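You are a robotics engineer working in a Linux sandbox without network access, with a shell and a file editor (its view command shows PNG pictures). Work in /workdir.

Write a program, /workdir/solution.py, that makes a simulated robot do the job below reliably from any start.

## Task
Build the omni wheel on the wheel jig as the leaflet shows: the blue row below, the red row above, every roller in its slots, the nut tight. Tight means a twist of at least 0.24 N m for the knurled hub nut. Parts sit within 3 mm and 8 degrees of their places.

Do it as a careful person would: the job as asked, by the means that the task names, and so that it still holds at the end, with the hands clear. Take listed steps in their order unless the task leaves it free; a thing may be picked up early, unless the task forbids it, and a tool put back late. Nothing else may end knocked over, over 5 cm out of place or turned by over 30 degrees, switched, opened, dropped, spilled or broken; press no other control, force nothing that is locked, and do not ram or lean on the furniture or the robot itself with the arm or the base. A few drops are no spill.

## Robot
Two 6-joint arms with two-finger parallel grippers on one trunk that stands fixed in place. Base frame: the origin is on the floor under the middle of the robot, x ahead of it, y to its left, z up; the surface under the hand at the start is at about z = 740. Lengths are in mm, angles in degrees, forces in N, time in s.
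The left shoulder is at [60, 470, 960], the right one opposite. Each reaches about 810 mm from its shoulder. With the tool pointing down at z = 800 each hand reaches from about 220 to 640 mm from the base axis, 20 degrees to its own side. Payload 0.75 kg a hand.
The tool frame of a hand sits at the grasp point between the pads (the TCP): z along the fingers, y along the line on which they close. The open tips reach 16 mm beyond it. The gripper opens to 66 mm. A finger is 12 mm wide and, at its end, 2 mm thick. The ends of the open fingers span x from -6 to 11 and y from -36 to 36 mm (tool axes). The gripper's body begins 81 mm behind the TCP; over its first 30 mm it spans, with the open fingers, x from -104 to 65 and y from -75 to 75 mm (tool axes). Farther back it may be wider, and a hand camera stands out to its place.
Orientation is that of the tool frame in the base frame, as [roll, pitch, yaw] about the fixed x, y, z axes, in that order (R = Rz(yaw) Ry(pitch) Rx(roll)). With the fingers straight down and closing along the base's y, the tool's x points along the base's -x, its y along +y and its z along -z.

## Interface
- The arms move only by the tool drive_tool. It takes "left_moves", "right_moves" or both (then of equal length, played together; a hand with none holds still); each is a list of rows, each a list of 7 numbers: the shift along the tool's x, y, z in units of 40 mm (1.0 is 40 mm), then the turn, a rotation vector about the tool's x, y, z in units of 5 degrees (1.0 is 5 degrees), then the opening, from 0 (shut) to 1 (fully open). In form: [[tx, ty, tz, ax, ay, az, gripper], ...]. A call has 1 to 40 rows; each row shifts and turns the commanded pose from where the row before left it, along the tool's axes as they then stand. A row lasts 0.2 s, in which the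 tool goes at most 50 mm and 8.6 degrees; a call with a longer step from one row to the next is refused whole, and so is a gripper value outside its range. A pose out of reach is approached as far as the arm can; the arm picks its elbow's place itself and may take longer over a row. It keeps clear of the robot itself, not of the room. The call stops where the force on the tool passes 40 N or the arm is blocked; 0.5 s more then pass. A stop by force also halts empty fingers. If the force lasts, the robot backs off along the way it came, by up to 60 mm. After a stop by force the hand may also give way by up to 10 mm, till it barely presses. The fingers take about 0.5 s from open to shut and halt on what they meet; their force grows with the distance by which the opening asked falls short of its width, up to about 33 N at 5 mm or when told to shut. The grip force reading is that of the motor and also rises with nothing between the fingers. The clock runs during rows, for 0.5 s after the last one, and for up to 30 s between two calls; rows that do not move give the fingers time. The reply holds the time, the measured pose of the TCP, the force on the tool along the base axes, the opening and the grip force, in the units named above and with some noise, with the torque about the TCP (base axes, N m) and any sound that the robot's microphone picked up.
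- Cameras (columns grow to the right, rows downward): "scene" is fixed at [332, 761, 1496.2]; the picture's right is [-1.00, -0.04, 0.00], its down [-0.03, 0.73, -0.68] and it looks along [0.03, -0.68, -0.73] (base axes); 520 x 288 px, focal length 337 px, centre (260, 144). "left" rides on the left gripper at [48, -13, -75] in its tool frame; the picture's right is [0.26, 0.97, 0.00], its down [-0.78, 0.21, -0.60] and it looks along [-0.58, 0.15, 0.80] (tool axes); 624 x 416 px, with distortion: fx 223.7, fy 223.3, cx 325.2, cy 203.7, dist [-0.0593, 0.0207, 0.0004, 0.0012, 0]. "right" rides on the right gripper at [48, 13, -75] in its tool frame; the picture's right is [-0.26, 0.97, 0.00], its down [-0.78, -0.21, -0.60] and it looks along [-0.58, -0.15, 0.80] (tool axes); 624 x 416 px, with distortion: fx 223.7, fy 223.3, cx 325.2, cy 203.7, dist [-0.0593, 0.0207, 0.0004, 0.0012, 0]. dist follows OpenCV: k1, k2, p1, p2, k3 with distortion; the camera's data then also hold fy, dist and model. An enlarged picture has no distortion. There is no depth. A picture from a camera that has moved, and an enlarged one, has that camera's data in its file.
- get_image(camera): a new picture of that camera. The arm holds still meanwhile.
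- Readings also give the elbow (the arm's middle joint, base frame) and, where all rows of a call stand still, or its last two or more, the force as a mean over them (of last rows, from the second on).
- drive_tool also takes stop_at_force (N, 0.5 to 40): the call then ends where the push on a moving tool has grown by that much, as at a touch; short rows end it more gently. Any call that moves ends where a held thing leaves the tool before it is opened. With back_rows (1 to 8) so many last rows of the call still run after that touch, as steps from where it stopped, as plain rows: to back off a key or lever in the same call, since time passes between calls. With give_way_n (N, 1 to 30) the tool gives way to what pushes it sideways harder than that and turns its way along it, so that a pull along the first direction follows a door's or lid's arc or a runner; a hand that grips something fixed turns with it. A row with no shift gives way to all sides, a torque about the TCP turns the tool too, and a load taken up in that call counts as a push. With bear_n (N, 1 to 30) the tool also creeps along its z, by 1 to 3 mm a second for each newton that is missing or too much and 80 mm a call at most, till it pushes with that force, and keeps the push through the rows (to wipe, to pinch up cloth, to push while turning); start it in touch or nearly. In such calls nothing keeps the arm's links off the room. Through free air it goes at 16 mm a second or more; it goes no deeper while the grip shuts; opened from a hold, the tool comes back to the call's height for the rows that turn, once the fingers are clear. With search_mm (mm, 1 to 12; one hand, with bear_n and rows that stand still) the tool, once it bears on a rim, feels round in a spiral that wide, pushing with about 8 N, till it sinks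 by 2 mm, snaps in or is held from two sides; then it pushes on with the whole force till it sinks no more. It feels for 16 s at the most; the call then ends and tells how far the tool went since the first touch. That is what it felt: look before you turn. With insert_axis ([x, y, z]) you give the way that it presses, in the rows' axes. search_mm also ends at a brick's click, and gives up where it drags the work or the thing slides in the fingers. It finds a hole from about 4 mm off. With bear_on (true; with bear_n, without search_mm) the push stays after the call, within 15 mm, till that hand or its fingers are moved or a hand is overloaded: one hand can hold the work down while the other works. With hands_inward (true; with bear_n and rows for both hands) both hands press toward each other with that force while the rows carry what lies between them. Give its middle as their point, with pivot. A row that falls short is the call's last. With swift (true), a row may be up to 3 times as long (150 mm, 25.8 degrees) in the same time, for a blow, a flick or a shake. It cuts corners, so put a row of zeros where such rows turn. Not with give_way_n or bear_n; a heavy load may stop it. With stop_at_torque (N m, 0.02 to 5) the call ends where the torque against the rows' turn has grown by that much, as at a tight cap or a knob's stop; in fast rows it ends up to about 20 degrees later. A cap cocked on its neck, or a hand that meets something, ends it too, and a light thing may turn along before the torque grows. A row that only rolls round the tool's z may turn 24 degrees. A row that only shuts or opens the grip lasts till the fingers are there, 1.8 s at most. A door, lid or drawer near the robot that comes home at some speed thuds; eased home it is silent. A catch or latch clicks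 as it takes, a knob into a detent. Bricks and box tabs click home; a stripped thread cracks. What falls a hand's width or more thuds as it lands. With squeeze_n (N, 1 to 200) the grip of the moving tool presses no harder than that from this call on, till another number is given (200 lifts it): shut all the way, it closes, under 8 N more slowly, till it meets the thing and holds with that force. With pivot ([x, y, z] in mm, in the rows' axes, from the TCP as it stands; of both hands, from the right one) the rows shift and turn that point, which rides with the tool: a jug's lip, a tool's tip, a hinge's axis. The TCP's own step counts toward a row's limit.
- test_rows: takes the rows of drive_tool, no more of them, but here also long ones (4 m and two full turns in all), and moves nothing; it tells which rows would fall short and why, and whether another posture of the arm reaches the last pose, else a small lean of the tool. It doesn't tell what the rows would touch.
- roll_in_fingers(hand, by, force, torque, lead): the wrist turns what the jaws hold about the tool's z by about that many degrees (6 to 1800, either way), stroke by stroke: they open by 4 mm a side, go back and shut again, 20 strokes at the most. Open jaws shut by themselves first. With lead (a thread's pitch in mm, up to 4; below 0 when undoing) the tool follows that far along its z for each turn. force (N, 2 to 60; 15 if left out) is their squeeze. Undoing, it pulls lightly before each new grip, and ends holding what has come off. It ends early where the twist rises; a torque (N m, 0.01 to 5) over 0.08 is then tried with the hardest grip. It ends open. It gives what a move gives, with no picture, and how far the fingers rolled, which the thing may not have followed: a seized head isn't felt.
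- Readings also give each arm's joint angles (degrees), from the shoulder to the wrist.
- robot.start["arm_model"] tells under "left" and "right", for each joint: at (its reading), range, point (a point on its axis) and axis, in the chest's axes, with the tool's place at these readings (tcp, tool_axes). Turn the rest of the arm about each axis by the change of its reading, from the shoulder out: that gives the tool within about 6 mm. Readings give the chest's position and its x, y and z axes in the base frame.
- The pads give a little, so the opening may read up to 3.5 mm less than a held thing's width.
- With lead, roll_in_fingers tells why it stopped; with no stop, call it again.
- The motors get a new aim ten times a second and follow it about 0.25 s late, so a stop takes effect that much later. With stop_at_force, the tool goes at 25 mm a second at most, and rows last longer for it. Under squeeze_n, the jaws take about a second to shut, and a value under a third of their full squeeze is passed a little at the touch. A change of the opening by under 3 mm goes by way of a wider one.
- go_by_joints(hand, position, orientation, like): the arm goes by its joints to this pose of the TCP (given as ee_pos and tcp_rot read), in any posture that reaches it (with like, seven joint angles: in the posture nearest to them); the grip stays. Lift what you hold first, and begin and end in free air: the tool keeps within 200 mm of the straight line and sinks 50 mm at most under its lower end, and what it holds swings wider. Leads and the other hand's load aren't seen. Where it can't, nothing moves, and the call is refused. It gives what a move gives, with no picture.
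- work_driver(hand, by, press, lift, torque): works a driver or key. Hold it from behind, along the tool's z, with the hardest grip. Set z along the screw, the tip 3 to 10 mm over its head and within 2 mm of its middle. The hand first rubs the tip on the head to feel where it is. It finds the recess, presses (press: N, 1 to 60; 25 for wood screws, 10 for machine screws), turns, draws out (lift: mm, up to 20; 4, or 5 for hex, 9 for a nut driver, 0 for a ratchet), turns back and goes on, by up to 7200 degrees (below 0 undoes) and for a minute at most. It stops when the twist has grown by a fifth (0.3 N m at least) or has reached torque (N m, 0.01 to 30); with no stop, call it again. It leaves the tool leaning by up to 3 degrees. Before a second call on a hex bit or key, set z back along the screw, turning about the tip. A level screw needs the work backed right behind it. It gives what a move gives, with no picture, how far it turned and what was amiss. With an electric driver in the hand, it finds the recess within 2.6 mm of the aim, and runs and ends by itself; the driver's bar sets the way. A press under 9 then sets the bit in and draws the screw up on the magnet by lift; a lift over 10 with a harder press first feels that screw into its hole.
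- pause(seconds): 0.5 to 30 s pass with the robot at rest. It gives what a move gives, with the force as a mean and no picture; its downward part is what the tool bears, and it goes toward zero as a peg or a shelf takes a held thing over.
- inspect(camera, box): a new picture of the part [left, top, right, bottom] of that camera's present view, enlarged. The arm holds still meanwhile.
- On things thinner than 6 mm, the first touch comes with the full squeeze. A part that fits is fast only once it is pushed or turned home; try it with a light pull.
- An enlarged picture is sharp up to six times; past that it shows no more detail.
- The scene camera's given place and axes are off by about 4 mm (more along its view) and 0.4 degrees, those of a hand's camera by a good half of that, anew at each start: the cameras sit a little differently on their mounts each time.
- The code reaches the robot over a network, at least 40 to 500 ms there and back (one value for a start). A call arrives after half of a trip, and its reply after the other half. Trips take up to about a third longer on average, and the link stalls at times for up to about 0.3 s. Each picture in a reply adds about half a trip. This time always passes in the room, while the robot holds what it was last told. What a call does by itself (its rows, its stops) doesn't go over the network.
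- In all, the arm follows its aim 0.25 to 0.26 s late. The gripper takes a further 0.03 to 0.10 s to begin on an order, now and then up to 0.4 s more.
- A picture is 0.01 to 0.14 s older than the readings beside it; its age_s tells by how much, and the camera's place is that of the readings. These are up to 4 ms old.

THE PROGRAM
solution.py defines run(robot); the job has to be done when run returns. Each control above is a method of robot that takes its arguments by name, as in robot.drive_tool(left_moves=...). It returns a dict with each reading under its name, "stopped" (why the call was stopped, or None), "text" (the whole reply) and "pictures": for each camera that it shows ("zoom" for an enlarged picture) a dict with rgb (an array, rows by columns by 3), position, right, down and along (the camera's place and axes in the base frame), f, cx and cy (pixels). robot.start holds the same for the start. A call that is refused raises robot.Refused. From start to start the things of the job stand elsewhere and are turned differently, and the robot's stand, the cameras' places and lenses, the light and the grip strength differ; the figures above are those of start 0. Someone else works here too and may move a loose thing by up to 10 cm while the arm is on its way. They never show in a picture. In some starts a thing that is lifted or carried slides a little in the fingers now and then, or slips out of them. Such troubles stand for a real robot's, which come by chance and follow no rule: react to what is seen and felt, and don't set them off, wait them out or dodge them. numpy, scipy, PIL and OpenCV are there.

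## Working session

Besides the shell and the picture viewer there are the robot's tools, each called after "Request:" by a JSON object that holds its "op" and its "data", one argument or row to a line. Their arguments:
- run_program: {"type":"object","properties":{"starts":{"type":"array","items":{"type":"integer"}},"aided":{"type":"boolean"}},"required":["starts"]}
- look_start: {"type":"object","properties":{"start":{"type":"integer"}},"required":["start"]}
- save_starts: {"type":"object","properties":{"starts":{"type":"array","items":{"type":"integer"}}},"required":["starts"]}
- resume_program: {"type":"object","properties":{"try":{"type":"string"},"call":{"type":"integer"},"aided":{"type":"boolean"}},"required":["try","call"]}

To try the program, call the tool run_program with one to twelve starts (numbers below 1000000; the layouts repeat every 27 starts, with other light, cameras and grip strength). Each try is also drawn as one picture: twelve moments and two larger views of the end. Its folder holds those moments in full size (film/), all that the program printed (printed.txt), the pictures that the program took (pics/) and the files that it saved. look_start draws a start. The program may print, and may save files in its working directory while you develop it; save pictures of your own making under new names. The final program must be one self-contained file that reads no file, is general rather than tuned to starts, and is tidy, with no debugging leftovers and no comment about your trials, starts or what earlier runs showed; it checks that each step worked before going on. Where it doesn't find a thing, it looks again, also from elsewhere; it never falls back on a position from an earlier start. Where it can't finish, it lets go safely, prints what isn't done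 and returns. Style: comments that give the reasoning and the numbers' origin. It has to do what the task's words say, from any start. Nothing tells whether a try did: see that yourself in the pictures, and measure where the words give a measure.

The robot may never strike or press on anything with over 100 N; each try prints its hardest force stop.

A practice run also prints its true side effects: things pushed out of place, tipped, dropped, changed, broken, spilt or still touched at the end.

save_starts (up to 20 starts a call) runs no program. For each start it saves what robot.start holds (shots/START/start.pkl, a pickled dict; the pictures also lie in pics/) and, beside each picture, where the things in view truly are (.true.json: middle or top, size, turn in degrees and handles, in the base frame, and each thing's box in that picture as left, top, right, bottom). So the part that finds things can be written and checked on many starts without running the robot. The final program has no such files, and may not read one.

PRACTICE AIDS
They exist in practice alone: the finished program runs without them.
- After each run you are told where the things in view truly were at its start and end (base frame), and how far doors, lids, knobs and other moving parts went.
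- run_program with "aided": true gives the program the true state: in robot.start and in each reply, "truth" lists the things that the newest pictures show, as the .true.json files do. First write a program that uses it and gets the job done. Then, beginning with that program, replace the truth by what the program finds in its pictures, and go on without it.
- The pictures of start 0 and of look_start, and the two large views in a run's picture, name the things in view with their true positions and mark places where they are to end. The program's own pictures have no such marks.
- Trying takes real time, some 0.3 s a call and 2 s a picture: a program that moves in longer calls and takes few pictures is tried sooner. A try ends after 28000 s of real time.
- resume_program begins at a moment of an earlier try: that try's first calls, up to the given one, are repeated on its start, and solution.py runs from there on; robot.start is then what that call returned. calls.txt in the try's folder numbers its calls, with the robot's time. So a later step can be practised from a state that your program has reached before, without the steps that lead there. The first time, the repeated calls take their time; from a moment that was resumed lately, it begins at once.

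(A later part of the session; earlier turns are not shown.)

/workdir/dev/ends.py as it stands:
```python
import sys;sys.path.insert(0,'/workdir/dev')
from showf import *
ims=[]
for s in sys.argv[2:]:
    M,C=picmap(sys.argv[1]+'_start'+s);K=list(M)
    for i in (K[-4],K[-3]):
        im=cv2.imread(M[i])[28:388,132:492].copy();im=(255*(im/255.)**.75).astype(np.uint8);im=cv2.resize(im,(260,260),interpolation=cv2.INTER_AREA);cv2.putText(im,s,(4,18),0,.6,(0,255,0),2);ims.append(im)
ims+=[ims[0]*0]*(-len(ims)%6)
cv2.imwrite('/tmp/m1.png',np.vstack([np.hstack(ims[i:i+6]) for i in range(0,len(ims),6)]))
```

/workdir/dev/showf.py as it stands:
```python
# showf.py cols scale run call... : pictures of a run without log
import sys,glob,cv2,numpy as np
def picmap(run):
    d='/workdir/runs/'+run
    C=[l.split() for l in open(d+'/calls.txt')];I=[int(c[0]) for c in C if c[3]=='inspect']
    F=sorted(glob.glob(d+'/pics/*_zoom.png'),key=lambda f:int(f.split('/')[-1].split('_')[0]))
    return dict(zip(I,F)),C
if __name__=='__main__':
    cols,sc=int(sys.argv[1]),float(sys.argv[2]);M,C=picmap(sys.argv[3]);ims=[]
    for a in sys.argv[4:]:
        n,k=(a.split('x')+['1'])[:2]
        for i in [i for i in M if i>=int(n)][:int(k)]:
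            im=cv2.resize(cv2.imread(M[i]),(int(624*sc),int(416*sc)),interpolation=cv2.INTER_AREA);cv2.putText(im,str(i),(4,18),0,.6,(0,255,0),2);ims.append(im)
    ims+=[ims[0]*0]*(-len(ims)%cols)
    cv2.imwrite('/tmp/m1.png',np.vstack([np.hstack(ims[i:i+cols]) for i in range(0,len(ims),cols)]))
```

View /tmp/m1.png

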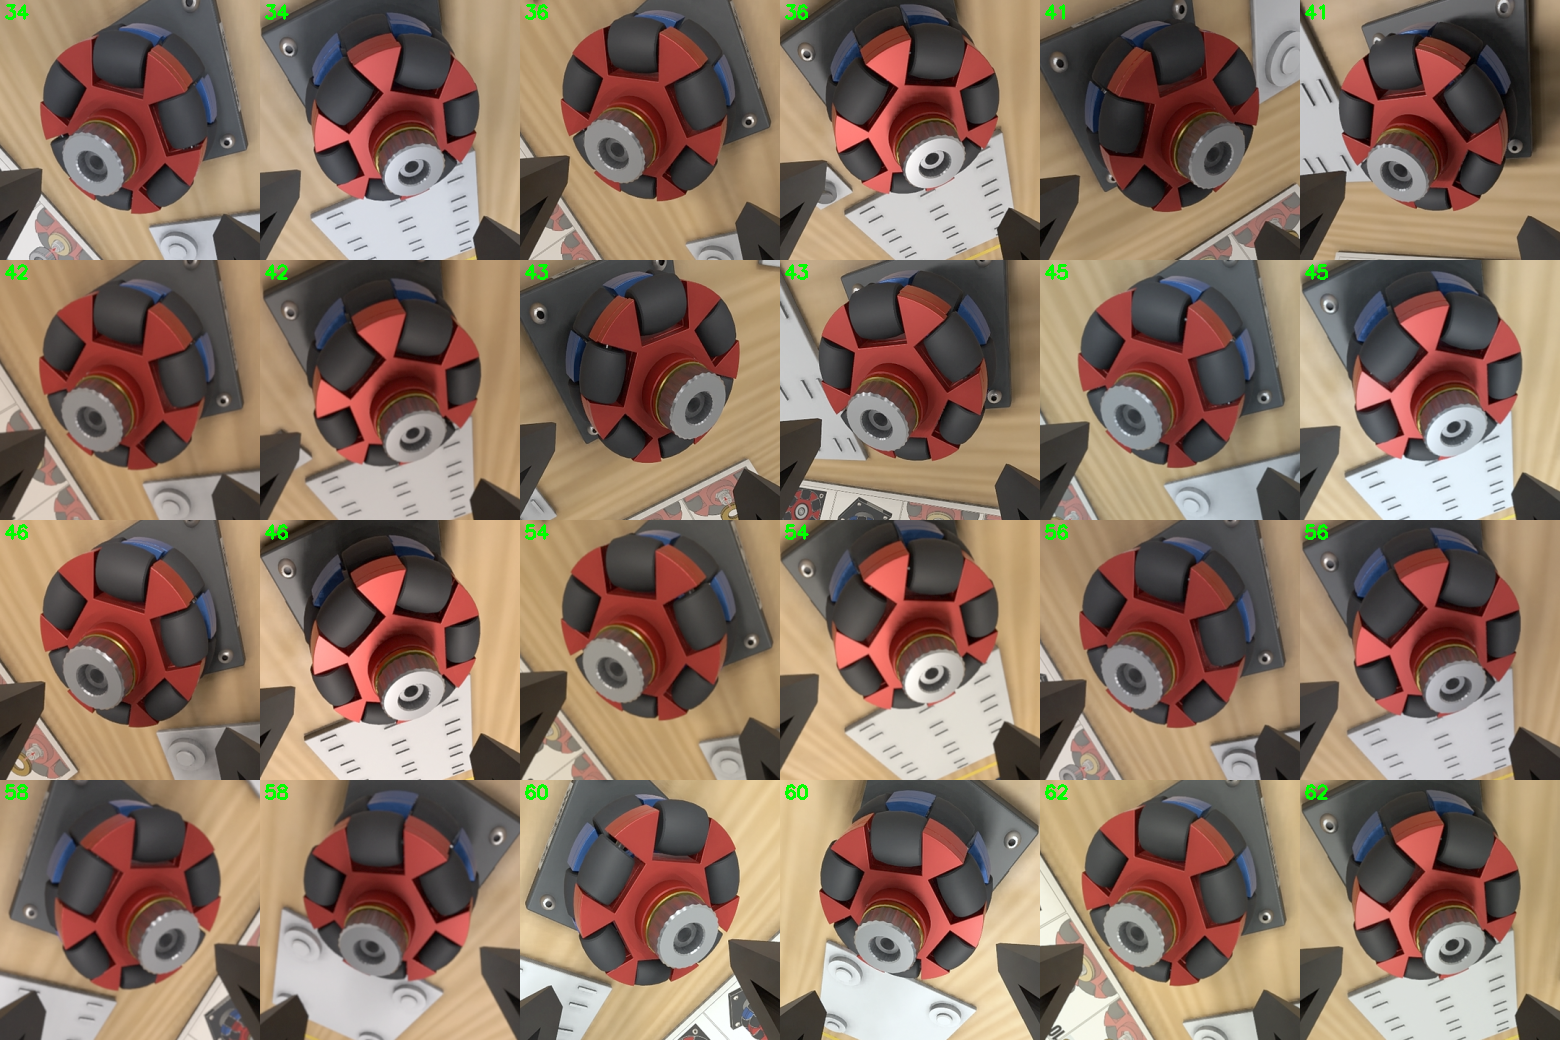

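Request:
{"op": "run_program", "data": {
  "starts": [2701,5410,8111,10812,13513,16217,18920,21621,24323,27024,54025,81026]
}}

```text
start 2701: the program ran to its end; ended at 2816 s after 1448 calls; force stops 0; side effects: none; picture: runs/036_start2701/film.png
truly, at the start (base frame, mm): hexagon hub middle [289.0, 6.0, 776.0], turned -33.0 degrees; blue slotted disc middle [419.0, 289.0, 758.0], turned -82.0 degrees; blue cover disc middle [445.0, 470.0, 754.0], turned -84.0 degrees; rubber roller middle [299.0, 230.0, 751.0], turned 46.0 degrees; rubber roller middle [473.0, -194.0, 751.0], turned -96.0 degrees; rubber roller middle [620.0, -73.0, 751.0], turned 111.0 degrees; rubber roller middle [440.0, 195.0, 751.0], turned -47.0 degrees; rubber roller middle [608.0, 158.0, 751.0], turned 44.0 degrees; rubber roller middle [654.0, -238.0, 751.0], turned -8.0 degrees; red slotted disc middle [545.0, 289.0, 758.0], turned -71.0 degrees; red cover disc middle [612.0, 479.0, 748.0], turned 131.0 degrees; rubber roller middle [516.0, 8.0, 759.0], turned -90.0 degrees; rubber roller middle [407.0, 39.0, 759.0], turned -179.0 degrees; rubber roller middle [492.0, 99.0, 761.0], turned 109.0 degrees; rubber roller middle [612.0, 90.0, 751.0], turned -126.0 degrees; rubber roller middle [543.0, 181.0, 761.0], turned 76.0 degrees
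truly, at the end (base frame, mm): hexagon hub middle [510.0, 145.0, 804.0], turned 28.0 degrees; blue slotted disc middle [510.0, 145.0, 783.0], turned -93.0 degrees; blue cover disc middle [510.0, 145.0, 795.0], turned -33.0 degrees; rubber roller middle [508.0, 106.0, 785.0], turned 87.0 degrees; rubber roller middle [492.0, 180.0, 810.0], turned 117.0 degrees; rubber roller middle [549.0, 144.0, 810.0], turned 177.0 degrees; rubber roller middle [478.0, 167.0, 785.0], turned -33.0 degrees; rubber roller middle [489.0, 112.0, 810.0], turned -123.0 degrees; rubber roller middle [471.0, 146.0, 810.0], turned -3.0 degrees; red slotted disc middle [510.0, 145.0, 808.0], turned 117.0 degrees; red cover disc middle [510.0, 145.0, 820.0], turned 177.0 degrees; rubber roller middle [531.0, 178.0, 810.0], turned 58.0 degrees; rubber roller middle [542.0, 123.0, 785.0], turned 147.0 degrees; rubber roller middle [544.0, 163.0, 785.0], turned -153.0 degrees; rubber roller middle [527.0, 110.0, 810.0], turned -63.0 degrees; rubber roller middle [475.0, 128.0, 785.0], turned -153.0 degrees
The wheel is built; the nut took a twist of 0.48 N m.

start 5410: the program ran to its end; ended at 2821 s after 1545 calls; force stops 0; side effects: none; picture: runs/036_start5410/film.png
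truly, at the start (base frame, mm): hexagon hub middle [337.0, 35.0, 776.0], turned 85.0 degrees; blue slotted disc middle [417.0, 282.0, 758.0], turned -82.0 degrees; blue cover disc middle [386.0, 444.0, 755.0], turned 135.0 degrees; rubber roller middle [550.0, 168.0, 761.0], turned 118.0 degrees; rubber roller middle [467.0, 187.0, 761.0], turned 54.0 degrees; rubber roller middle [614.0, 18.0, 751.0], turned 84.0 degrees; rubber roller middle [393.0, 84.0, 751.0], turned -100.0 degrees; rubber roller middle [679.0, -179.0, 751.0], turned 179.0 degrees; rubber roller middle [556.0, -104.0, 759.0], turned -132.0 degrees; red slotted disc middle [543.0, 282.0, 758.0], turned -71.0 degrees; red cover disc middle [627.0, 425.0, 748.0], turned -90.0 degrees; rubber roller middle [455.0, -30.0, 759.0], turned 65.0 degrees; rubber roller middle [615.0, 175.0, 751.0], turned -109.0 degrees; rubber roller middle [325.0, -90.0, 751.0], turned 93.0 degrees; rubber roller middle [515.0, 100.0, 761.0], turned 0.0 degrees; rubber roller middle [554.0, -202.0, 751.0], turned 131.0 degrees
truly, at the end (base frame, mm): hexagon hub middle [510.0, 145.0, 804.0], turned -153.0 degrees; blue slotted disc middle [510.0, 145.0, 783.0], turned -154.0 degrees; blue cover disc middle [510.0, 145.0, 795.0], turned 28.0 degrees; rubber roller middle [543.0, 124.0, 785.0], turned -33.0 degrees; rubber roller middle [508.0, 107.0, 785.0], turned -94.0 degrees; rubber roller middle [475.0, 128.0, 785.0], turned 26.0 degrees; rubber roller middle [548.0, 143.0, 810.0], turned 178.0 degrees; rubber roller middle [531.0, 178.0, 810.0], turned 58.0 degrees; red slotted disc middle [510.0, 145.0, 808.0], turned -2.0 degrees; red cover disc middle [510.0, 145.0, 820.0], turned -122.0 degrees; rubber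 roller middle [471.0, 147.0, 810.0], turned -2.0 degrees; rubber roller middle [528.0, 111.0, 810.0], turned -62.0 degrees; rubber roller middle [491.0, 180.0, 810.0], turned -62.0 degrees; rubber roller middle [511.0, 184.0, 785.0], turned -93.0 degrees; rubber roller middle [488.0, 112.0, 810.0], turned -122.0 degrees; rubber roller middle [477.0, 166.0, 785.0], turned 147.0 degrees
Looking again: the roller is not in its seat.
The wheel is built; the nut took a twist of 0.44 N m.

start 8111: the program ran to its end; ended at 2918 s after 1517 calls; force stops 0; side effects: none; picture: runs/036_start8111/film.png
truly, at the start (base frame, mm): hexagon hub middle [290.0, 32.0, 776.0], turned -132.0 degrees; blue slotted disc middle [422.0, 169.0, 758.0], turned -80.0 degrees; blue cover disc middle [370.0, 359.0, 751.0], turned -155.0 degrees; rubber roller middle [286.0, -48.0, 751.0], turned -2.0 degrees; rubber roller middle [651.0, -234.0, 751.0], turned -177.0 degrees; rubber roller middle [468.0, -182.0, 759.0], turned -26.0 degrees; rubber roller middle [469.0, 61.0, 761.0], turned -76.0 degrees; rubber roller middle [330.0, -154.0, 751.0], turned -9.0 degrees; rubber roller middle [461.0, -66.0, 759.0], turned -72.0 degrees; red slotted disc middle [548.0, 174.0, 758.0], turned -69.0 degrees; rubber roller middle [479.0, -295.0, 751.0], turned 6.0 degrees; rubber roller middle [599.0, 81.0, 751.0], turned 64.0 degrees; rubber roller middle [543.0, -311.0, 751.0], turned -120.0 degrees; rubber roller middle [375.0, -103.0, 751.0], turned -12.0 degrees; rubber roller middle [612.0, -43.0, 751.0], turned 90.0 degrees; rubber roller middle [340.0, -224.0, 751.0], turned -101.0 degrees
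truly, at the end (base frame, mm): hexagon hub middle [510.0, 45.0, 804.0], turned 147.0 degrees; blue slotted disc middle [510.0, 45.0, 783.0], turned 147.0 degrees; blue cover disc middle [510.0, 45.0, 795.0], turned 27.0 degrees; rubber roller middle [542.0, 23.0, 785.0], turned -33.0 degrees; rubber roller middle [549.0, 43.0, 810.0], turned -3.0 degrees; rubber roller middle [489.0, 12.0, 810.0], turned -123.0 degrees; rubber roller middle [544.0, 63.0, 785.0], turned 27.0 degrees; rubber roller middle [527.0, 10.0, 810.0], turned -63.0 degrees; rubber roller middle [477.0, 65.0, 785.0], turned -33.0 degrees; red slotted disc middle [510.0, 45.0, 808.0], turned -63.0 degrees; red cover disc middle [510.0, 45.0, 820.0], turned 177.0 degrees; rubber roller middle [476.0, 26.0, 785.0], turned -153.0 degrees; rubber roller middle [508.0, 6.0, 785.0], turned 87.0 degrees; rubber roller middle [530.0, 78.0, 810.0], turned -123.0 degrees; rubber roller middle [511.0, 83.0, 785.0], turned 87.0 degrees; rubber roller middle [492.0, 79.0, 810.0], turned -63.0 degrees
Looking again: the roller is not in its seat.
Looking again: the roller is not where it was.
The wheel is built; the nut took a twist of 0.44 N m.

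start 10812: the program ran to its end; ended at 2993 s after 1369 calls; force stops 0; side effects: none; picture: runs/036_start10812/film.png
truly, at the start (base frame, mm): hexagon hub middle [314.0, 181.0, 776.0], turned -139.0 degrees; blue slotted disc middle [441.0, 170.0, 758.0], turned -76.0 degrees; blue cover disc middle [357.0, 360.0, 748.0], turned -161.0 degrees; rubber roller middle [391.0, 63.0, 751.0], turned 124.0 degrees; rubber roller middle [418.0, 62.0, 751.0], turned 176.0 degrees; rubber roller middle [543.0, -122.0, 759.0], turned 51.0 degrees; rubber roller middle [603.0, 54.0, 751.0], turned -107.0 degrees; rubber roller middle [294.0, -304.0, 751.0], turned -88.0 degrees; rubber roller middle [321.0, -105.0, 751.0], turned -157.0 degrees; red slotted disc middle [567.0, 183.0, 758.0], turned -65.0 degrees; red cover disc middle [597.0, 384.0, 748.0], turned -25.0 degrees; rubber roller middle [620.0, -278.0, 751.0], turned -170.0 degrees; rubber roller middle [404.0, -313.0, 751.0], turned 81.0 degrees; rubber roller middle [466.0, -300.0, 751.0], turned -102.0 degrees; rubber roller middle [310.0, -195.0, 751.0], turned 112.0 degrees; rubber roller middle [469.0, -152.0, 759.0], turned 118.0 degrees
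truly, at the end (base frame, mm): hexagon hub middle [510.0, 45.0, 804.0], turned -33.0 degrees; blue slotted disc middle [510.0, 45.0, 783.0], turned 27.0 degrees; blue cover disc middle [510.0, 45.0, 795.0], turned -33.0 degrees; rubber roller middle [512.0, 84.0, 785.0], turned 87.0 degrees; rubber roller middle [542.0, 24.0, 785.0], turned -33.0 degrees; rubber roller middle [549.0, 42.0, 810.0], turned 176.0 degrees; rubber roller middle [477.0, 66.0, 785.0], turned -33.0 degrees; rubber roller middle [493.0, 80.0, 810.0], turned -64.0 degrees; red slotted disc middle [510.0, 45.0, 808.0], turned -64.0 degrees; red cover disc middle [510.0, 45.0, 820.0], turned -4.0 degrees; rubber roller middle [527.0, 10.0, 810.0], turned 116.0 degrees; rubber roller middle [475.0, 29.0, 785.0], turned 27.0 degrees; rubber roller middle [532.0, 77.0, 810.0], turned 56.0 degrees; rubber roller middle [508.0, 7.0, 785.0], turned 87.0 degrees; rubber roller middle [471.0, 48.0, 810.0], turned 176.0 degrees; rubber roller middle [489.0, 13.0, 810.0], turned 56.0 degrees
Looking again: the roller is not in its seat.
Looking again: the roller is not where it was.
The wheel is built; the nut took a twist of 0.40 N m.

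start 13513: the program ran to its end; ended at 2530 s after 1402 calls; force stops 0; side effects: none; picture: runs/036_start13513/film.png
truly, at the start (base frame, mm): hexagon hub middle [300.0, 244.0, 776.0], turned 80.0 degrees; blue slotted disc middle [417.0, 182.0, 758.0], turned -82.0 degrees; blue cover disc middle [406.0, 374.0, 751.0], turned 64.0 degrees; rubber roller middle [509.0, -60.0, 759.0], turned -120.0 degrees; rubber roller middle [289.0, 54.0, 751.0], turned 93.0 degrees; rubber roller middle [643.0, 52.0, 751.0], turned 83.0 degrees; rubber roller middle [589.0, -293.0, 751.0], turned 49.0 degrees; rubber roller middle [305.0, 152.0, 751.0], turned -110.0 degrees; rubber roller middle [471.0, -283.0, 751.0], turned 176.0 degrees; red slotted disc middle [543.0, 182.0, 758.0], turned -71.0 degrees; red cover disc middle [560.0, 396.0, 748.0], turned -94.0 degrees; rubber roller middle [321.0, -151.0, 751.0], turned -95.0 degrees; rubber roller middle [557.0, -156.0, 759.0], turned -90.0 degrees; rubber roller middle [421.0, -18.0, 751.0], turned 78.0 degrees; rubber roller middle [405.0, 81.0, 751.0], turned 120.0 degrees; rubber roller middle [592.0, -222.0, 753.0], turned 71.0 degrees
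truly, at the end (base frame, mm): hexagon hub middle [510.0, 45.0, 804.0], turned 147.0 degrees; blue slotted disc middle [510.0, 45.0, 783.0], turned -35.0 degrees; blue cover disc middle [510.0, 45.0, 795.0], turned -35.0 degrees; rubber roller middle [471.0, 47.0, 810.0], turned -5.0 degrees; rubber roller middle [493.0, 79.0, 810.0], turned 115.0 degrees; rubber roller middle [512.0, 83.0, 785.0], turned -95.0 degrees; rubber roller middle [478.0, 66.0, 785.0], turned 145.0 degrees; rubber roller middle [475.0, 28.0, 785.0], turned 25.0 degrees; red slotted disc middle [510.0, 45.0, 808.0], turned -65.0 degrees; red cover disc middle [510.0, 45.0, 820.0], turned 115.0 degrees; rubber roller middle [507.0, 6.0, 785.0], turned -95.0 degrees; rubber roller middle [487.0, 14.0, 810.0], turned 55.0 degrees; rubber roller middle [533.0, 76.0, 810.0], turned -125.0 degrees; rubber roller middle [542.0, 23.0, 785.0], turned 145.0 degrees; rubber roller middle [527.0, 10.0, 810.0], turned 115.0 degrees; rubber roller middle [549.0, 41.0, 810.0], turned 175.0 degrees
Looking again: the blue disc has shifted in the fingers.
The wheel is built; the nut took a twist of 0.37 N m.

start 16217: the program ran to its end; ended at 3731 s after 1756 calls; force stops 0; side effects: none; picture: runs/036_start16217/film.png
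truly, at the start (base frame, mm): hexagon hub middle [347.0, 326.0, 776.0], turned 21.0 degrees; blue slotted disc middle [461.0, 246.0, 758.0], turned -87.0 degrees; blue cover disc middle [472.0, 372.0, 760.0], turned -106.0 degrees; rubber roller middle [599.0, 55.0, 761.0], turned 145.0 degrees; rubber roller middle [677.0, -150.0, 751.0], turned 53.0 degrees; rubber roller middle [417.0, -99.0, 751.0], turned 11.0 degrees; rubber roller middle [362.0, 229.0, 751.0], turned 169.0 degrees; rubber roller middle [457.0, 157.0, 751.0], turned 169.0 degrees; rubber roller middle [456.0, -28.0, 759.0], turned 156.0 degrees; red slotted disc middle [587.0, 236.0, 758.0], turned -76.0 degrees; red cover disc middle [641.0, 436.0, 748.0], turned -2.0 degrees; rubber roller middle [513.0, -76.0, 759.0], turned -1.0 degrees; rubber roller middle [332.0, 42.0, 751.0], turned 78.0 degrees; rubber roller middle [349.0, -173.0, 751.0], turned -138.0 degrees; rubber roller middle [658.0, 60.0, 751.0], turned 127.0 degrees; rubber roller middle [649.0, -267.0, 751.0], turned 105.0 degrees
truly, at the end (base frame, mm): hexagon hub middle [560.0, 95.0, 804.0], turned -93.0 degrees; blue slotted disc middle [560.0, 95.0, 783.0], turned -33.0 degrees; blue cover disc middle [560.0, 95.0, 795.0], turned -33.0 degrees; rubber roller middle [599.0, 94.0, 810.0], turned -4.0 degrees; rubber roller middle [539.0, 63.0, 810.0], turned -123.0 degrees; rubber roller middle [527.0, 115.0, 785.0], turned 147.0 degrees; rubber roller middle [557.0, 56.0, 785.0], turned -93.0 degrees; rubber roller middle [592.0, 74.0, 785.0], turned -33.0 degrees; red slotted disc middle [560.0, 95.0, 808.0], turned -63.0 degrees; red cover disc middle [560.0, 95.0, 820.0], turned -63.0 degrees; rubber roller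 middle [581.0, 127.0, 810.0], turned 57.0 degrees; rubber roller middle [525.0, 78.0, 785.0], turned -153.0 degrees; rubber roller middle [543.0, 130.0, 810.0], turned 117.0 degrees; rubber roller middle [562.0, 134.0, 785.0], turned 87.0 degrees; rubber roller middle [521.0, 96.0, 810.0], turned 177.0 degrees; rubber roller middle [577.0, 60.0, 810.0], turned -63.0 degrees
The wheel is built; the nut took a twist of 0.40 N m.

start 18920: the program ran to its end; ended at 2880 s after 1409 calls; force stops 0; side effects: none; picture: runs/036_start18920/film.png
truly, at the start (base frame, mm): hexagon hub middle [350.0, 233.0, 776.0], turned -79.0 degrees; blue slotted disc middle [376.0, 339.0, 758.0], turned -80.0 degrees; blue cover disc middle [319.0, 532.0, 748.0], turned 9.0 degrees; rubber roller middle [558.0, -134.0, 751.0], turned 79.0 degrees; rubber roller middle [318.0, -161.0, 751.0], turned 168.0 degrees; rubber roller middle [463.0, 203.0, 767.0], turned 81.0 degrees; rubber roller middle [408.0, 224.0, 751.0], turned -87.0 degrees; rubber roller middle [561.0, 114.0, 751.0], turned -67.0 degrees; rubber roller middle [560.0, 243.0, 761.0], turned -52.0 degrees; red slotted disc middle [502.0, 343.0, 758.0], turned -69.0 degrees; red cover disc middle [536.0, 531.0, 751.0], turned 70.0 degrees; rubber roller middle [312.0, -62.0, 751.0], turned 154.0 degrees; rubber roller middle [359.0, 26.0, 751.0], turned 81.0 degrees; rubber roller middle [432.0, -140.0, 751.0], turned -115.0 degrees; rubber roller middle [481.0, 152.0, 761.0], turned 169.0 degrees; rubber roller middle [456.0, 3.0, 759.0], turned -164.0 degrees
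truly, at the end (base frame, mm): hexagon hub middle [510.0, 195.0, 804.0], turned 147.0 degrees; blue slotted disc middle [510.0, 195.0, 783.0], turned -154.0 degrees; blue cover disc middle [510.0, 195.0, 795.0], turned -94.0 degrees; rubber roller middle [471.0, 198.0, 810.0], turned -4.0 degrees; rubber roller middle [549.0, 192.0, 810.0], turned 176.0 degrees; rubber roller middle [528.0, 160.0, 810.0], turned 116.0 degrees; rubber roller middle [475.0, 177.0, 785.0], turned -154.0 degrees; rubber roller middle [514.0, 233.0, 785.0], turned 86.0 degrees; red slotted disc middle [510.0, 195.0, 808.0], turned 116.0 degrees; red cover disc middle [510.0, 195.0, 820.0], turned 56.0 degrees; rubber roller middle [507.0, 156.0, 785.0], turned -94.0 degrees; rubber roller middle [478.0, 217.0, 785.0], turned -34.0 degrees; rubber roller middle [532.0, 227.0, 810.0], turned 56.0 degrees; rubber roller middle [545.0, 211.0, 785.0], turned -154.0 degrees; rubber roller middle [489.0, 162.0, 810.0], turned 56.0 degrees; rubber roller middle [493.0, 230.0, 810.0], turned -64.0 degrees
The wheel is built; the nut took a twist of 0.39 N m.

start 21621: the program ran to its end; ended at 2259 s after 1302 calls; force stops 0; side effects: none; picture: runs/036_start21621/film.png
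truly, at the start (base frame, mm): hexagon hub middle [297.0, 260.0, 776.0], turned -127.0 degrees; blue slotted disc middle [403.0, 287.0, 758.0], turned -84.0 degrees; blue cover disc middle [341.0, 481.0, 748.0], turned 176.0 degrees; rubber roller middle [535.0, -205.0, 751.0], turned -65.0 degrees; rubber roller middle [619.0, 61.0, 751.0], turned -77.0 degrees; rubber roller middle [462.0, -75.0, 759.0], turned 99.0 degrees; rubber roller middle [601.0, 128.0, 751.0], turned 126.0 degrees; rubber roller middle [315.0, -18.0, 751.0], turned 82.0 degrees; rubber roller middle [304.0, -112.0, 751.0], turned -172.0 degrees; red slotted disc middle [529.0, 283.0, 758.0], turned -73.0 degrees; red cover disc middle [582.0, 447.0, 754.0], turned 88.0 degrees; rubber roller middle [445.0, -138.0, 759.0], turned -22.0 degrees; rubber roller middle [379.0, -181.0, 751.0], turned -79.0 degrees; rubber roller middle [440.0, -194.0, 751.0], turned -12.0 degrees; rubber roller middle [301.0, 120.0, 751.0], turned -143.0 degrees; rubber roller middle [353.0, 33.0, 751.0], turned -8.0 degrees
truly, at the end (base frame, mm): hexagon hub middle [510.0, 145.0, 804.0], turned 88.0 degrees; blue slotted disc middle [510.0, 146.0, 783.0], turned -93.0 degrees; blue cover disc middle [510.0, 146.0, 795.0], turned -92.0 degrees; rubber roller middle [549.0, 144.0, 810.0], turned 178.0 degrees; rubber roller middle [531.0, 178.0, 810.0], turned -122.0 degrees; rubber roller middle [542.0, 125.0, 785.0], turned -32.0 degrees; rubber roller middle [471.0, 147.0, 810.0], turned 178.0 degrees; red slotted disc middle [510.0, 146.0, 808.0], turned -62.0 degrees; red cover disc middle [510.0, 146.0, 820.0], turned 58.0 degrees; rubber roller middle [528.0, 111.0, 810.0], turned -62.0 degrees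; rubber roller middle [492.0, 180.0, 810.0], turned -62.0 degrees; rubber roller middle [489.0, 113.0, 810.0], turned 58.0 degrees; rubber roller middle [476.0, 128.0, 785.0], turned 27.0 degrees; rubber roller middle [509.0, 107.0, 785.0], turned 87.0 degrees; rubber roller middle [477.0, 166.0, 785.0], turned 148.0 degrees; brass hub washer middle [510.0, 146.0, 830.0], turned -78.0 degrees
The wheel is built; the nut took a twist of 0.36 N m.

start 24323: the program ran to its end; ended at 2572 s after 1377 calls; force stops 0; side effects: none; picture: runs/036_start24323/film.png
truly, at the start (base frame, mm): hexagon hub middle [344.0, 103.0, 776.0], turned 100.0 degrees; blue slotted disc middle [368.0, 262.0, 758.0], turned -88.0 degrees; blue cover disc middle [350.0, 411.0, 757.0], turned -153.0 degrees; rubber roller middle [351.0, 37.0, 751.0], turned 20.0 degrees; rubber roller middle [559.0, 62.0, 751.0], turned -149.0 degrees; rubber roller middle [391.0, 24.0, 751.0], turned -146.0 degrees; rubber roller middle [267.0, 54.0, 751.0], turned 97.0 degrees; rubber roller middle [462.0, 30.0, 751.0], turned -96.0 degrees; rubber roller middle [270.0, -165.0, 751.0], turned 17.0 degrees; red slotted disc middle [494.0, 250.0, 758.0], turned -77.0 degrees; red cover disc middle [563.0, 399.0, 754.0], turned -152.0 degrees; rubber roller middle [513.0, -140.0, 759.0], turned 63.0 degrees; rubber roller middle [275.0, 202.0, 751.0], turned 141.0 degrees; rubber roller middle [635.0, -216.0, 751.0], turned -12.0 degrees; rubber roller middle [557.0, 134.0, 751.0], turned 162.0 degrees; rubber roller middle [552.0, -257.0, 751.0], turned -86.0 degrees
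truly, at the end (base frame, mm): hexagon hub middle [460.0, 95.0, 804.0], turned 88.0 degrees; blue slotted disc middle [460.0, 95.0, 783.0], turned -33.0 degrees; blue cover disc middle [460.0, 95.0, 795.0], turned 27.0 degrees; rubber roller middle [425.0, 79.0, 785.0], turned -153.0 degrees; rubber roller middle [427.0, 116.0, 785.0], turned 148.0 degrees; rubber roller middle [492.0, 74.0, 785.0], turned -33.0 degrees; rubber roller middle [499.0, 91.0, 810.0], turned -4.0 degrees; rubber roller middle [495.0, 112.0, 785.0], turned 27.0 degrees; rubber roller middle [482.0, 127.0, 810.0], turned -124.0 degrees; red slotted disc middle [460.0, 95.0, 808.0], turned -124.0 degrees; red cover disc middle [460.0, 95.0, 820.0], turned 175.0 degrees; rubber roller middle [438.0, 63.0, 810.0], turned -124.0 degrees; rubber roller middle [457.0, 56.0, 785.0], turned 86.0 degrees; rubber roller middle [443.0, 130.0, 810.0], turned 116.0 degrees; rubber roller middle [462.0, 134.0, 785.0], turned 87.0 degrees; rubber roller middle [421.0, 98.0, 810.0], turned -4.0 degrees
The wheel is built; the nut took a twist of 0.52 N m.

start 27024: the program ran to its end; ended at 2941 s after 1577 calls; force stops 0; side effects: none; picture: runs/036_start27024/film.png
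truly, at the start (base frame, mm): hexagon hub middle [314.0, 154.0, 776.0], turned -13.0 degrees; blue slotted disc middle [419.0, 229.0, 758.0], turned -82.0 degrees; blue cover disc middle [399.0, 430.0, 748.0], turned 85.0 degrees; rubber roller middle [394.0, -203.0, 759.0], turned 25.0 degrees; rubber roller middle [395.0, 136.0, 751.0], turned 13.0 degrees; rubber roller middle [445.0, 58.0, 754.0], turned -108.0 degrees; rubber roller middle [556.0, -218.0, 751.0], turned -128.0 degrees; rubber roller middle [291.0, 75.0, 751.0], turned 99.0 degrees; red slotted disc middle [545.0, 228.0, 758.0], turned -71.0 degrees; red cover disc middle [593.0, 393.0, 754.0], turned -104.0 degrees; rubber roller middle [612.0, -247.0, 751.0], turned -44.0 degrees; rubber roller middle [292.0, -60.0, 751.0], turned -1.0 degrees; rubber roller middle [384.0, -154.0, 759.0], turned 68.0 degrees; rubber roller middle [572.0, 75.0, 755.0], turned 94.0 degrees; rubber roller middle [576.0, -34.0, 751.0], turned 19.0 degrees; rubber roller middle [487.0, -117.0, 759.0], turned 166.0 degrees
truly, at the end (base frame, mm): hexagon hub middle [510.0, 95.0, 804.0], turned -153.0 degrees; blue slotted disc middle [510.0, 95.0, 783.0], turned 147.0 degrees; blue cover disc middle [510.0, 95.0, 795.0], turned -34.0 degrees; rubber roller middle [488.0, 63.0, 810.0], turned 56.0 degrees; rubber roller middle [543.0, 74.0, 785.0], turned 147.0 degrees; rubber roller middle [478.0, 116.0, 785.0], turned -33.0 degrees; rubber roller middle [527.0, 60.0, 810.0], turned 116.0 degrees; rubber roller middle [507.0, 56.0, 785.0], turned 87.0 degrees; rubber roller middle [545.0, 112.0, 785.0], turned 27.0 degrees; red slotted disc middle [510.0, 95.0, 808.0], turned -4.0 degrees; red cover disc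 middle [510.0, 95.0, 820.0], turned 176.0 degrees; rubber roller middle [471.0, 97.0, 810.0], turned -4.0 degrees; rubber roller middle [475.0, 77.0, 785.0], turned -153.0 degrees; rubber roller middle [492.0, 129.0, 810.0], turned 116.0 degrees; rubber roller middle [512.0, 133.0, 785.0], turned -93.0 degrees; rubber roller middle [532.0, 127.0, 810.0], turned -124.0 degrees
Looking again: the hub is not where it was.
The wheel is built; the nut took a twist of 0.38 N m.

start 54025: the program ran to its end; ended at 3241 s after 1622 calls; force stops 1, the hardest at 40 N; side effects: none; picture: runs/036_start54025/film.png
truly, at the start (base frame, mm): hexagon hub middle [378.0, 193.0, 776.0], turned -134.0 degrees; blue slotted disc middle [425.0, 305.0, 758.0], turned -89.0 degrees; blue cover disc middle [397.0, 474.0, 754.0], turned 61.0 degrees; rubber roller middle [422.0, -62.0, 759.0], turned -6.0 degrees; rubber roller middle [295.0, 280.0, 751.0], turned -17.0 degrees; rubber roller middle [670.0, -202.0, 751.0], turned -58.0 degrees; rubber roller middle [594.0, -127.0, 759.0], turned -138.0 degrees; rubber roller middle [585.0, -64.0, 759.0], turned -161.0 degrees; rubber roller middle [563.0, 48.0, 751.0], turned 105.0 degrees; red slotted disc middle [550.0, 291.0, 758.0], turned -78.0 degrees; red cover disc middle [626.0, 458.0, 751.0], turned 27.0 degrees; rubber roller middle [339.0, 61.0, 751.0], turned 59.0 degrees; rubber roller middle [476.0, -216.0, 751.0], turned -81.0 degrees; rubber roller middle [558.0, 156.0, 761.0], turned -113.0 degrees; rubber roller middle [379.0, -214.0, 751.0], turned -20.0 degrees; rubber roller middle [374.0, -70.0, 751.0], turned -138.0 degrees
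truly, at the end (base frame, mm): hexagon hub middle [510.0, 145.0, 804.0], turned -93.0 degrees; blue slotted disc middle [510.0, 145.0, 783.0], turned -93.0 degrees; blue cover disc middle [510.0, 145.0, 795.0], turned -152.0 degrees; rubber roller middle [544.0, 163.0, 785.0], turned -153.0 degrees; rubber roller middle [508.0, 107.0, 785.0], turned -93.0 degrees; rubber roller middle [531.0, 178.0, 810.0], turned -123.0 degrees; rubber roller middle [527.0, 110.0, 810.0], turned 117.0 degrees; rubber roller middle [488.0, 113.0, 810.0], turned -123.0 degrees; rubber roller middle [511.0, 184.0, 785.0], turned -92.0 degrees; red slotted disc middle [510.0, 145.0, 808.0], turned -123.0 degrees; red cover disc middle [510.0, 145.0, 820.0], turned 57.0 degrees; rubber roller middle [477.0, 165.0, 785.0], turned 148.0 degrees; rubber roller middle [471.0, 147.0, 810.0], turned 177.0 degrees; rubber roller middle [476.0, 126.0, 785.0], turned 27.0 degrees; rubber roller middle [491.0, 179.0, 810.0], turned 117.0 degrees; rubber roller middle [548.0, 142.0, 810.0], turned 177.0 degrees
Looking again: the hub is not where it was.
Looking again: the red disc has shifted in the fingers.
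Looking again: the fingers missed the nut.
Looking again: stopped in row 6 (left hand): the force on the tool passed its limit at 40 N (the readings are from after the stop); the commanded pose is now the measured one.
The wheel is built; the nut took a twist of 0.41 N m.

start 81026: the program ran to its end; ended at 2790 s after 1406 calls; force stops 0; side effects: none; picture: runs/036_start81026/film.png
truly, at the start (base frame, mm): hexagon hub middle [304.0, 119.0, 776.0], turned 151.0 degrees; blue slotted disc middle [411.0, 202.0, 758.0], turned -89.0 degrees; blue cover disc middle [382.0, 363.0, 755.0], turned -51.0 degrees; rubber roller middle [622.0, -36.0, 751.0], turned -111.0 degrees; rubber roller middle [292.0, -257.0, 751.0], turned 19.0 degrees; rubber roller middle [531.0, -42.0, 751.0], turned -83.0 degrees; rubber roller middle [458.0, -216.0, 759.0], turned -32.0 degrees; rubber roller middle [536.0, -173.0, 759.0], turned -66.0 degrees; rubber roller middle [403.0, -11.0, 751.0], turned 134.0 degrees; red slotted disc middle [536.0, 186.0, 758.0], turned -78.0 degrees; red cover disc middle [578.0, 361.0, 755.0], turned 112.0 degrees; rubber roller middle [354.0, -106.0, 751.0], turned -132.0 degrees; rubber roller middle [284.0, -132.0, 751.0], turned -9.0 degrees; rubber roller middle [636.0, -130.0, 751.0], turned -173.0 degrees; rubber roller middle [602.0, 49.0, 751.0], turned -145.0 degrees; rubber roller middle [304.0, 27.0, 751.0], turned -151.0 degrees
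truly, at the end (base frame, mm): hexagon hub middle [510.0, 45.0, 804.0], turned -93.0 degrees; blue slotted disc middle [510.0, 45.0, 783.0], turned 148.0 degrees; blue cover disc middle [510.0, 45.0, 795.0], turned -153.0 degrees; rubber roller middle [529.0, 11.0, 810.0], turned 117.0 degrees; rubber roller middle [491.0, 79.0, 810.0], turned -63.0 degrees; rubber roller middle [489.0, 12.0, 810.0], turned 57.0 degrees; rubber roller middle [530.0, 78.0, 810.0], turned 58.0 degrees; rubber roller middle [549.0, 44.0, 810.0], turned -3.0 degrees; rubber roller middle [544.0, 63.0, 785.0], turned 28.0 degrees; red slotted disc middle [510.0, 45.0, 808.0], turned -123.0 degrees; red cover disc middle [510.0, 45.0, 820.0], turned -3.0 degrees; rubber roller middle [476.0, 27.0, 785.0], turned 28.0 degrees; rubber roller middle [477.0, 66.0, 785.0], turned -32.0 degrees; rubber roller middle [471.0, 48.0, 810.0], turned 177.0 degrees; rubber roller middle [509.0, 7.0, 785.0], turned 88.0 degrees; rubber roller middle [511.0, 84.0, 785.0], turned 88.0 degrees
The wheel is built; the nut took a twist of 0.39 N m.
```

```bash
cd /workdir && cmp solution.py dev/final_v8.py && echo same && rm -f /tmp/m1.png; python3 dev/ends.py 036 2701 5410 8111 10812 13513 16217 18920 21621 24323 27024 54025 81026; ls -la /tmp/m1.png; cat runs/036_start54025/printed.txt | tail -30; ls runs/036_start54025
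```

```text
same
-rw-r--r-- 1 agent agent 2392290 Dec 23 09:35 /tmp/m1.png
Looking again: the hub is not where it was.
Looking again: the red disc has shifted in the fingers.
Looking again: the fingers missed the nut.
Looking again: stopped in row 6 (left hand): the force on the tool passed its limit at 40 N (the readings are from after the stop); the commanded pose is now the measured one.
The wheel is built; the nut took a twist of 0.41 N m.
calls.txt
film
film.png
pics
printed.txt
solution.py
```

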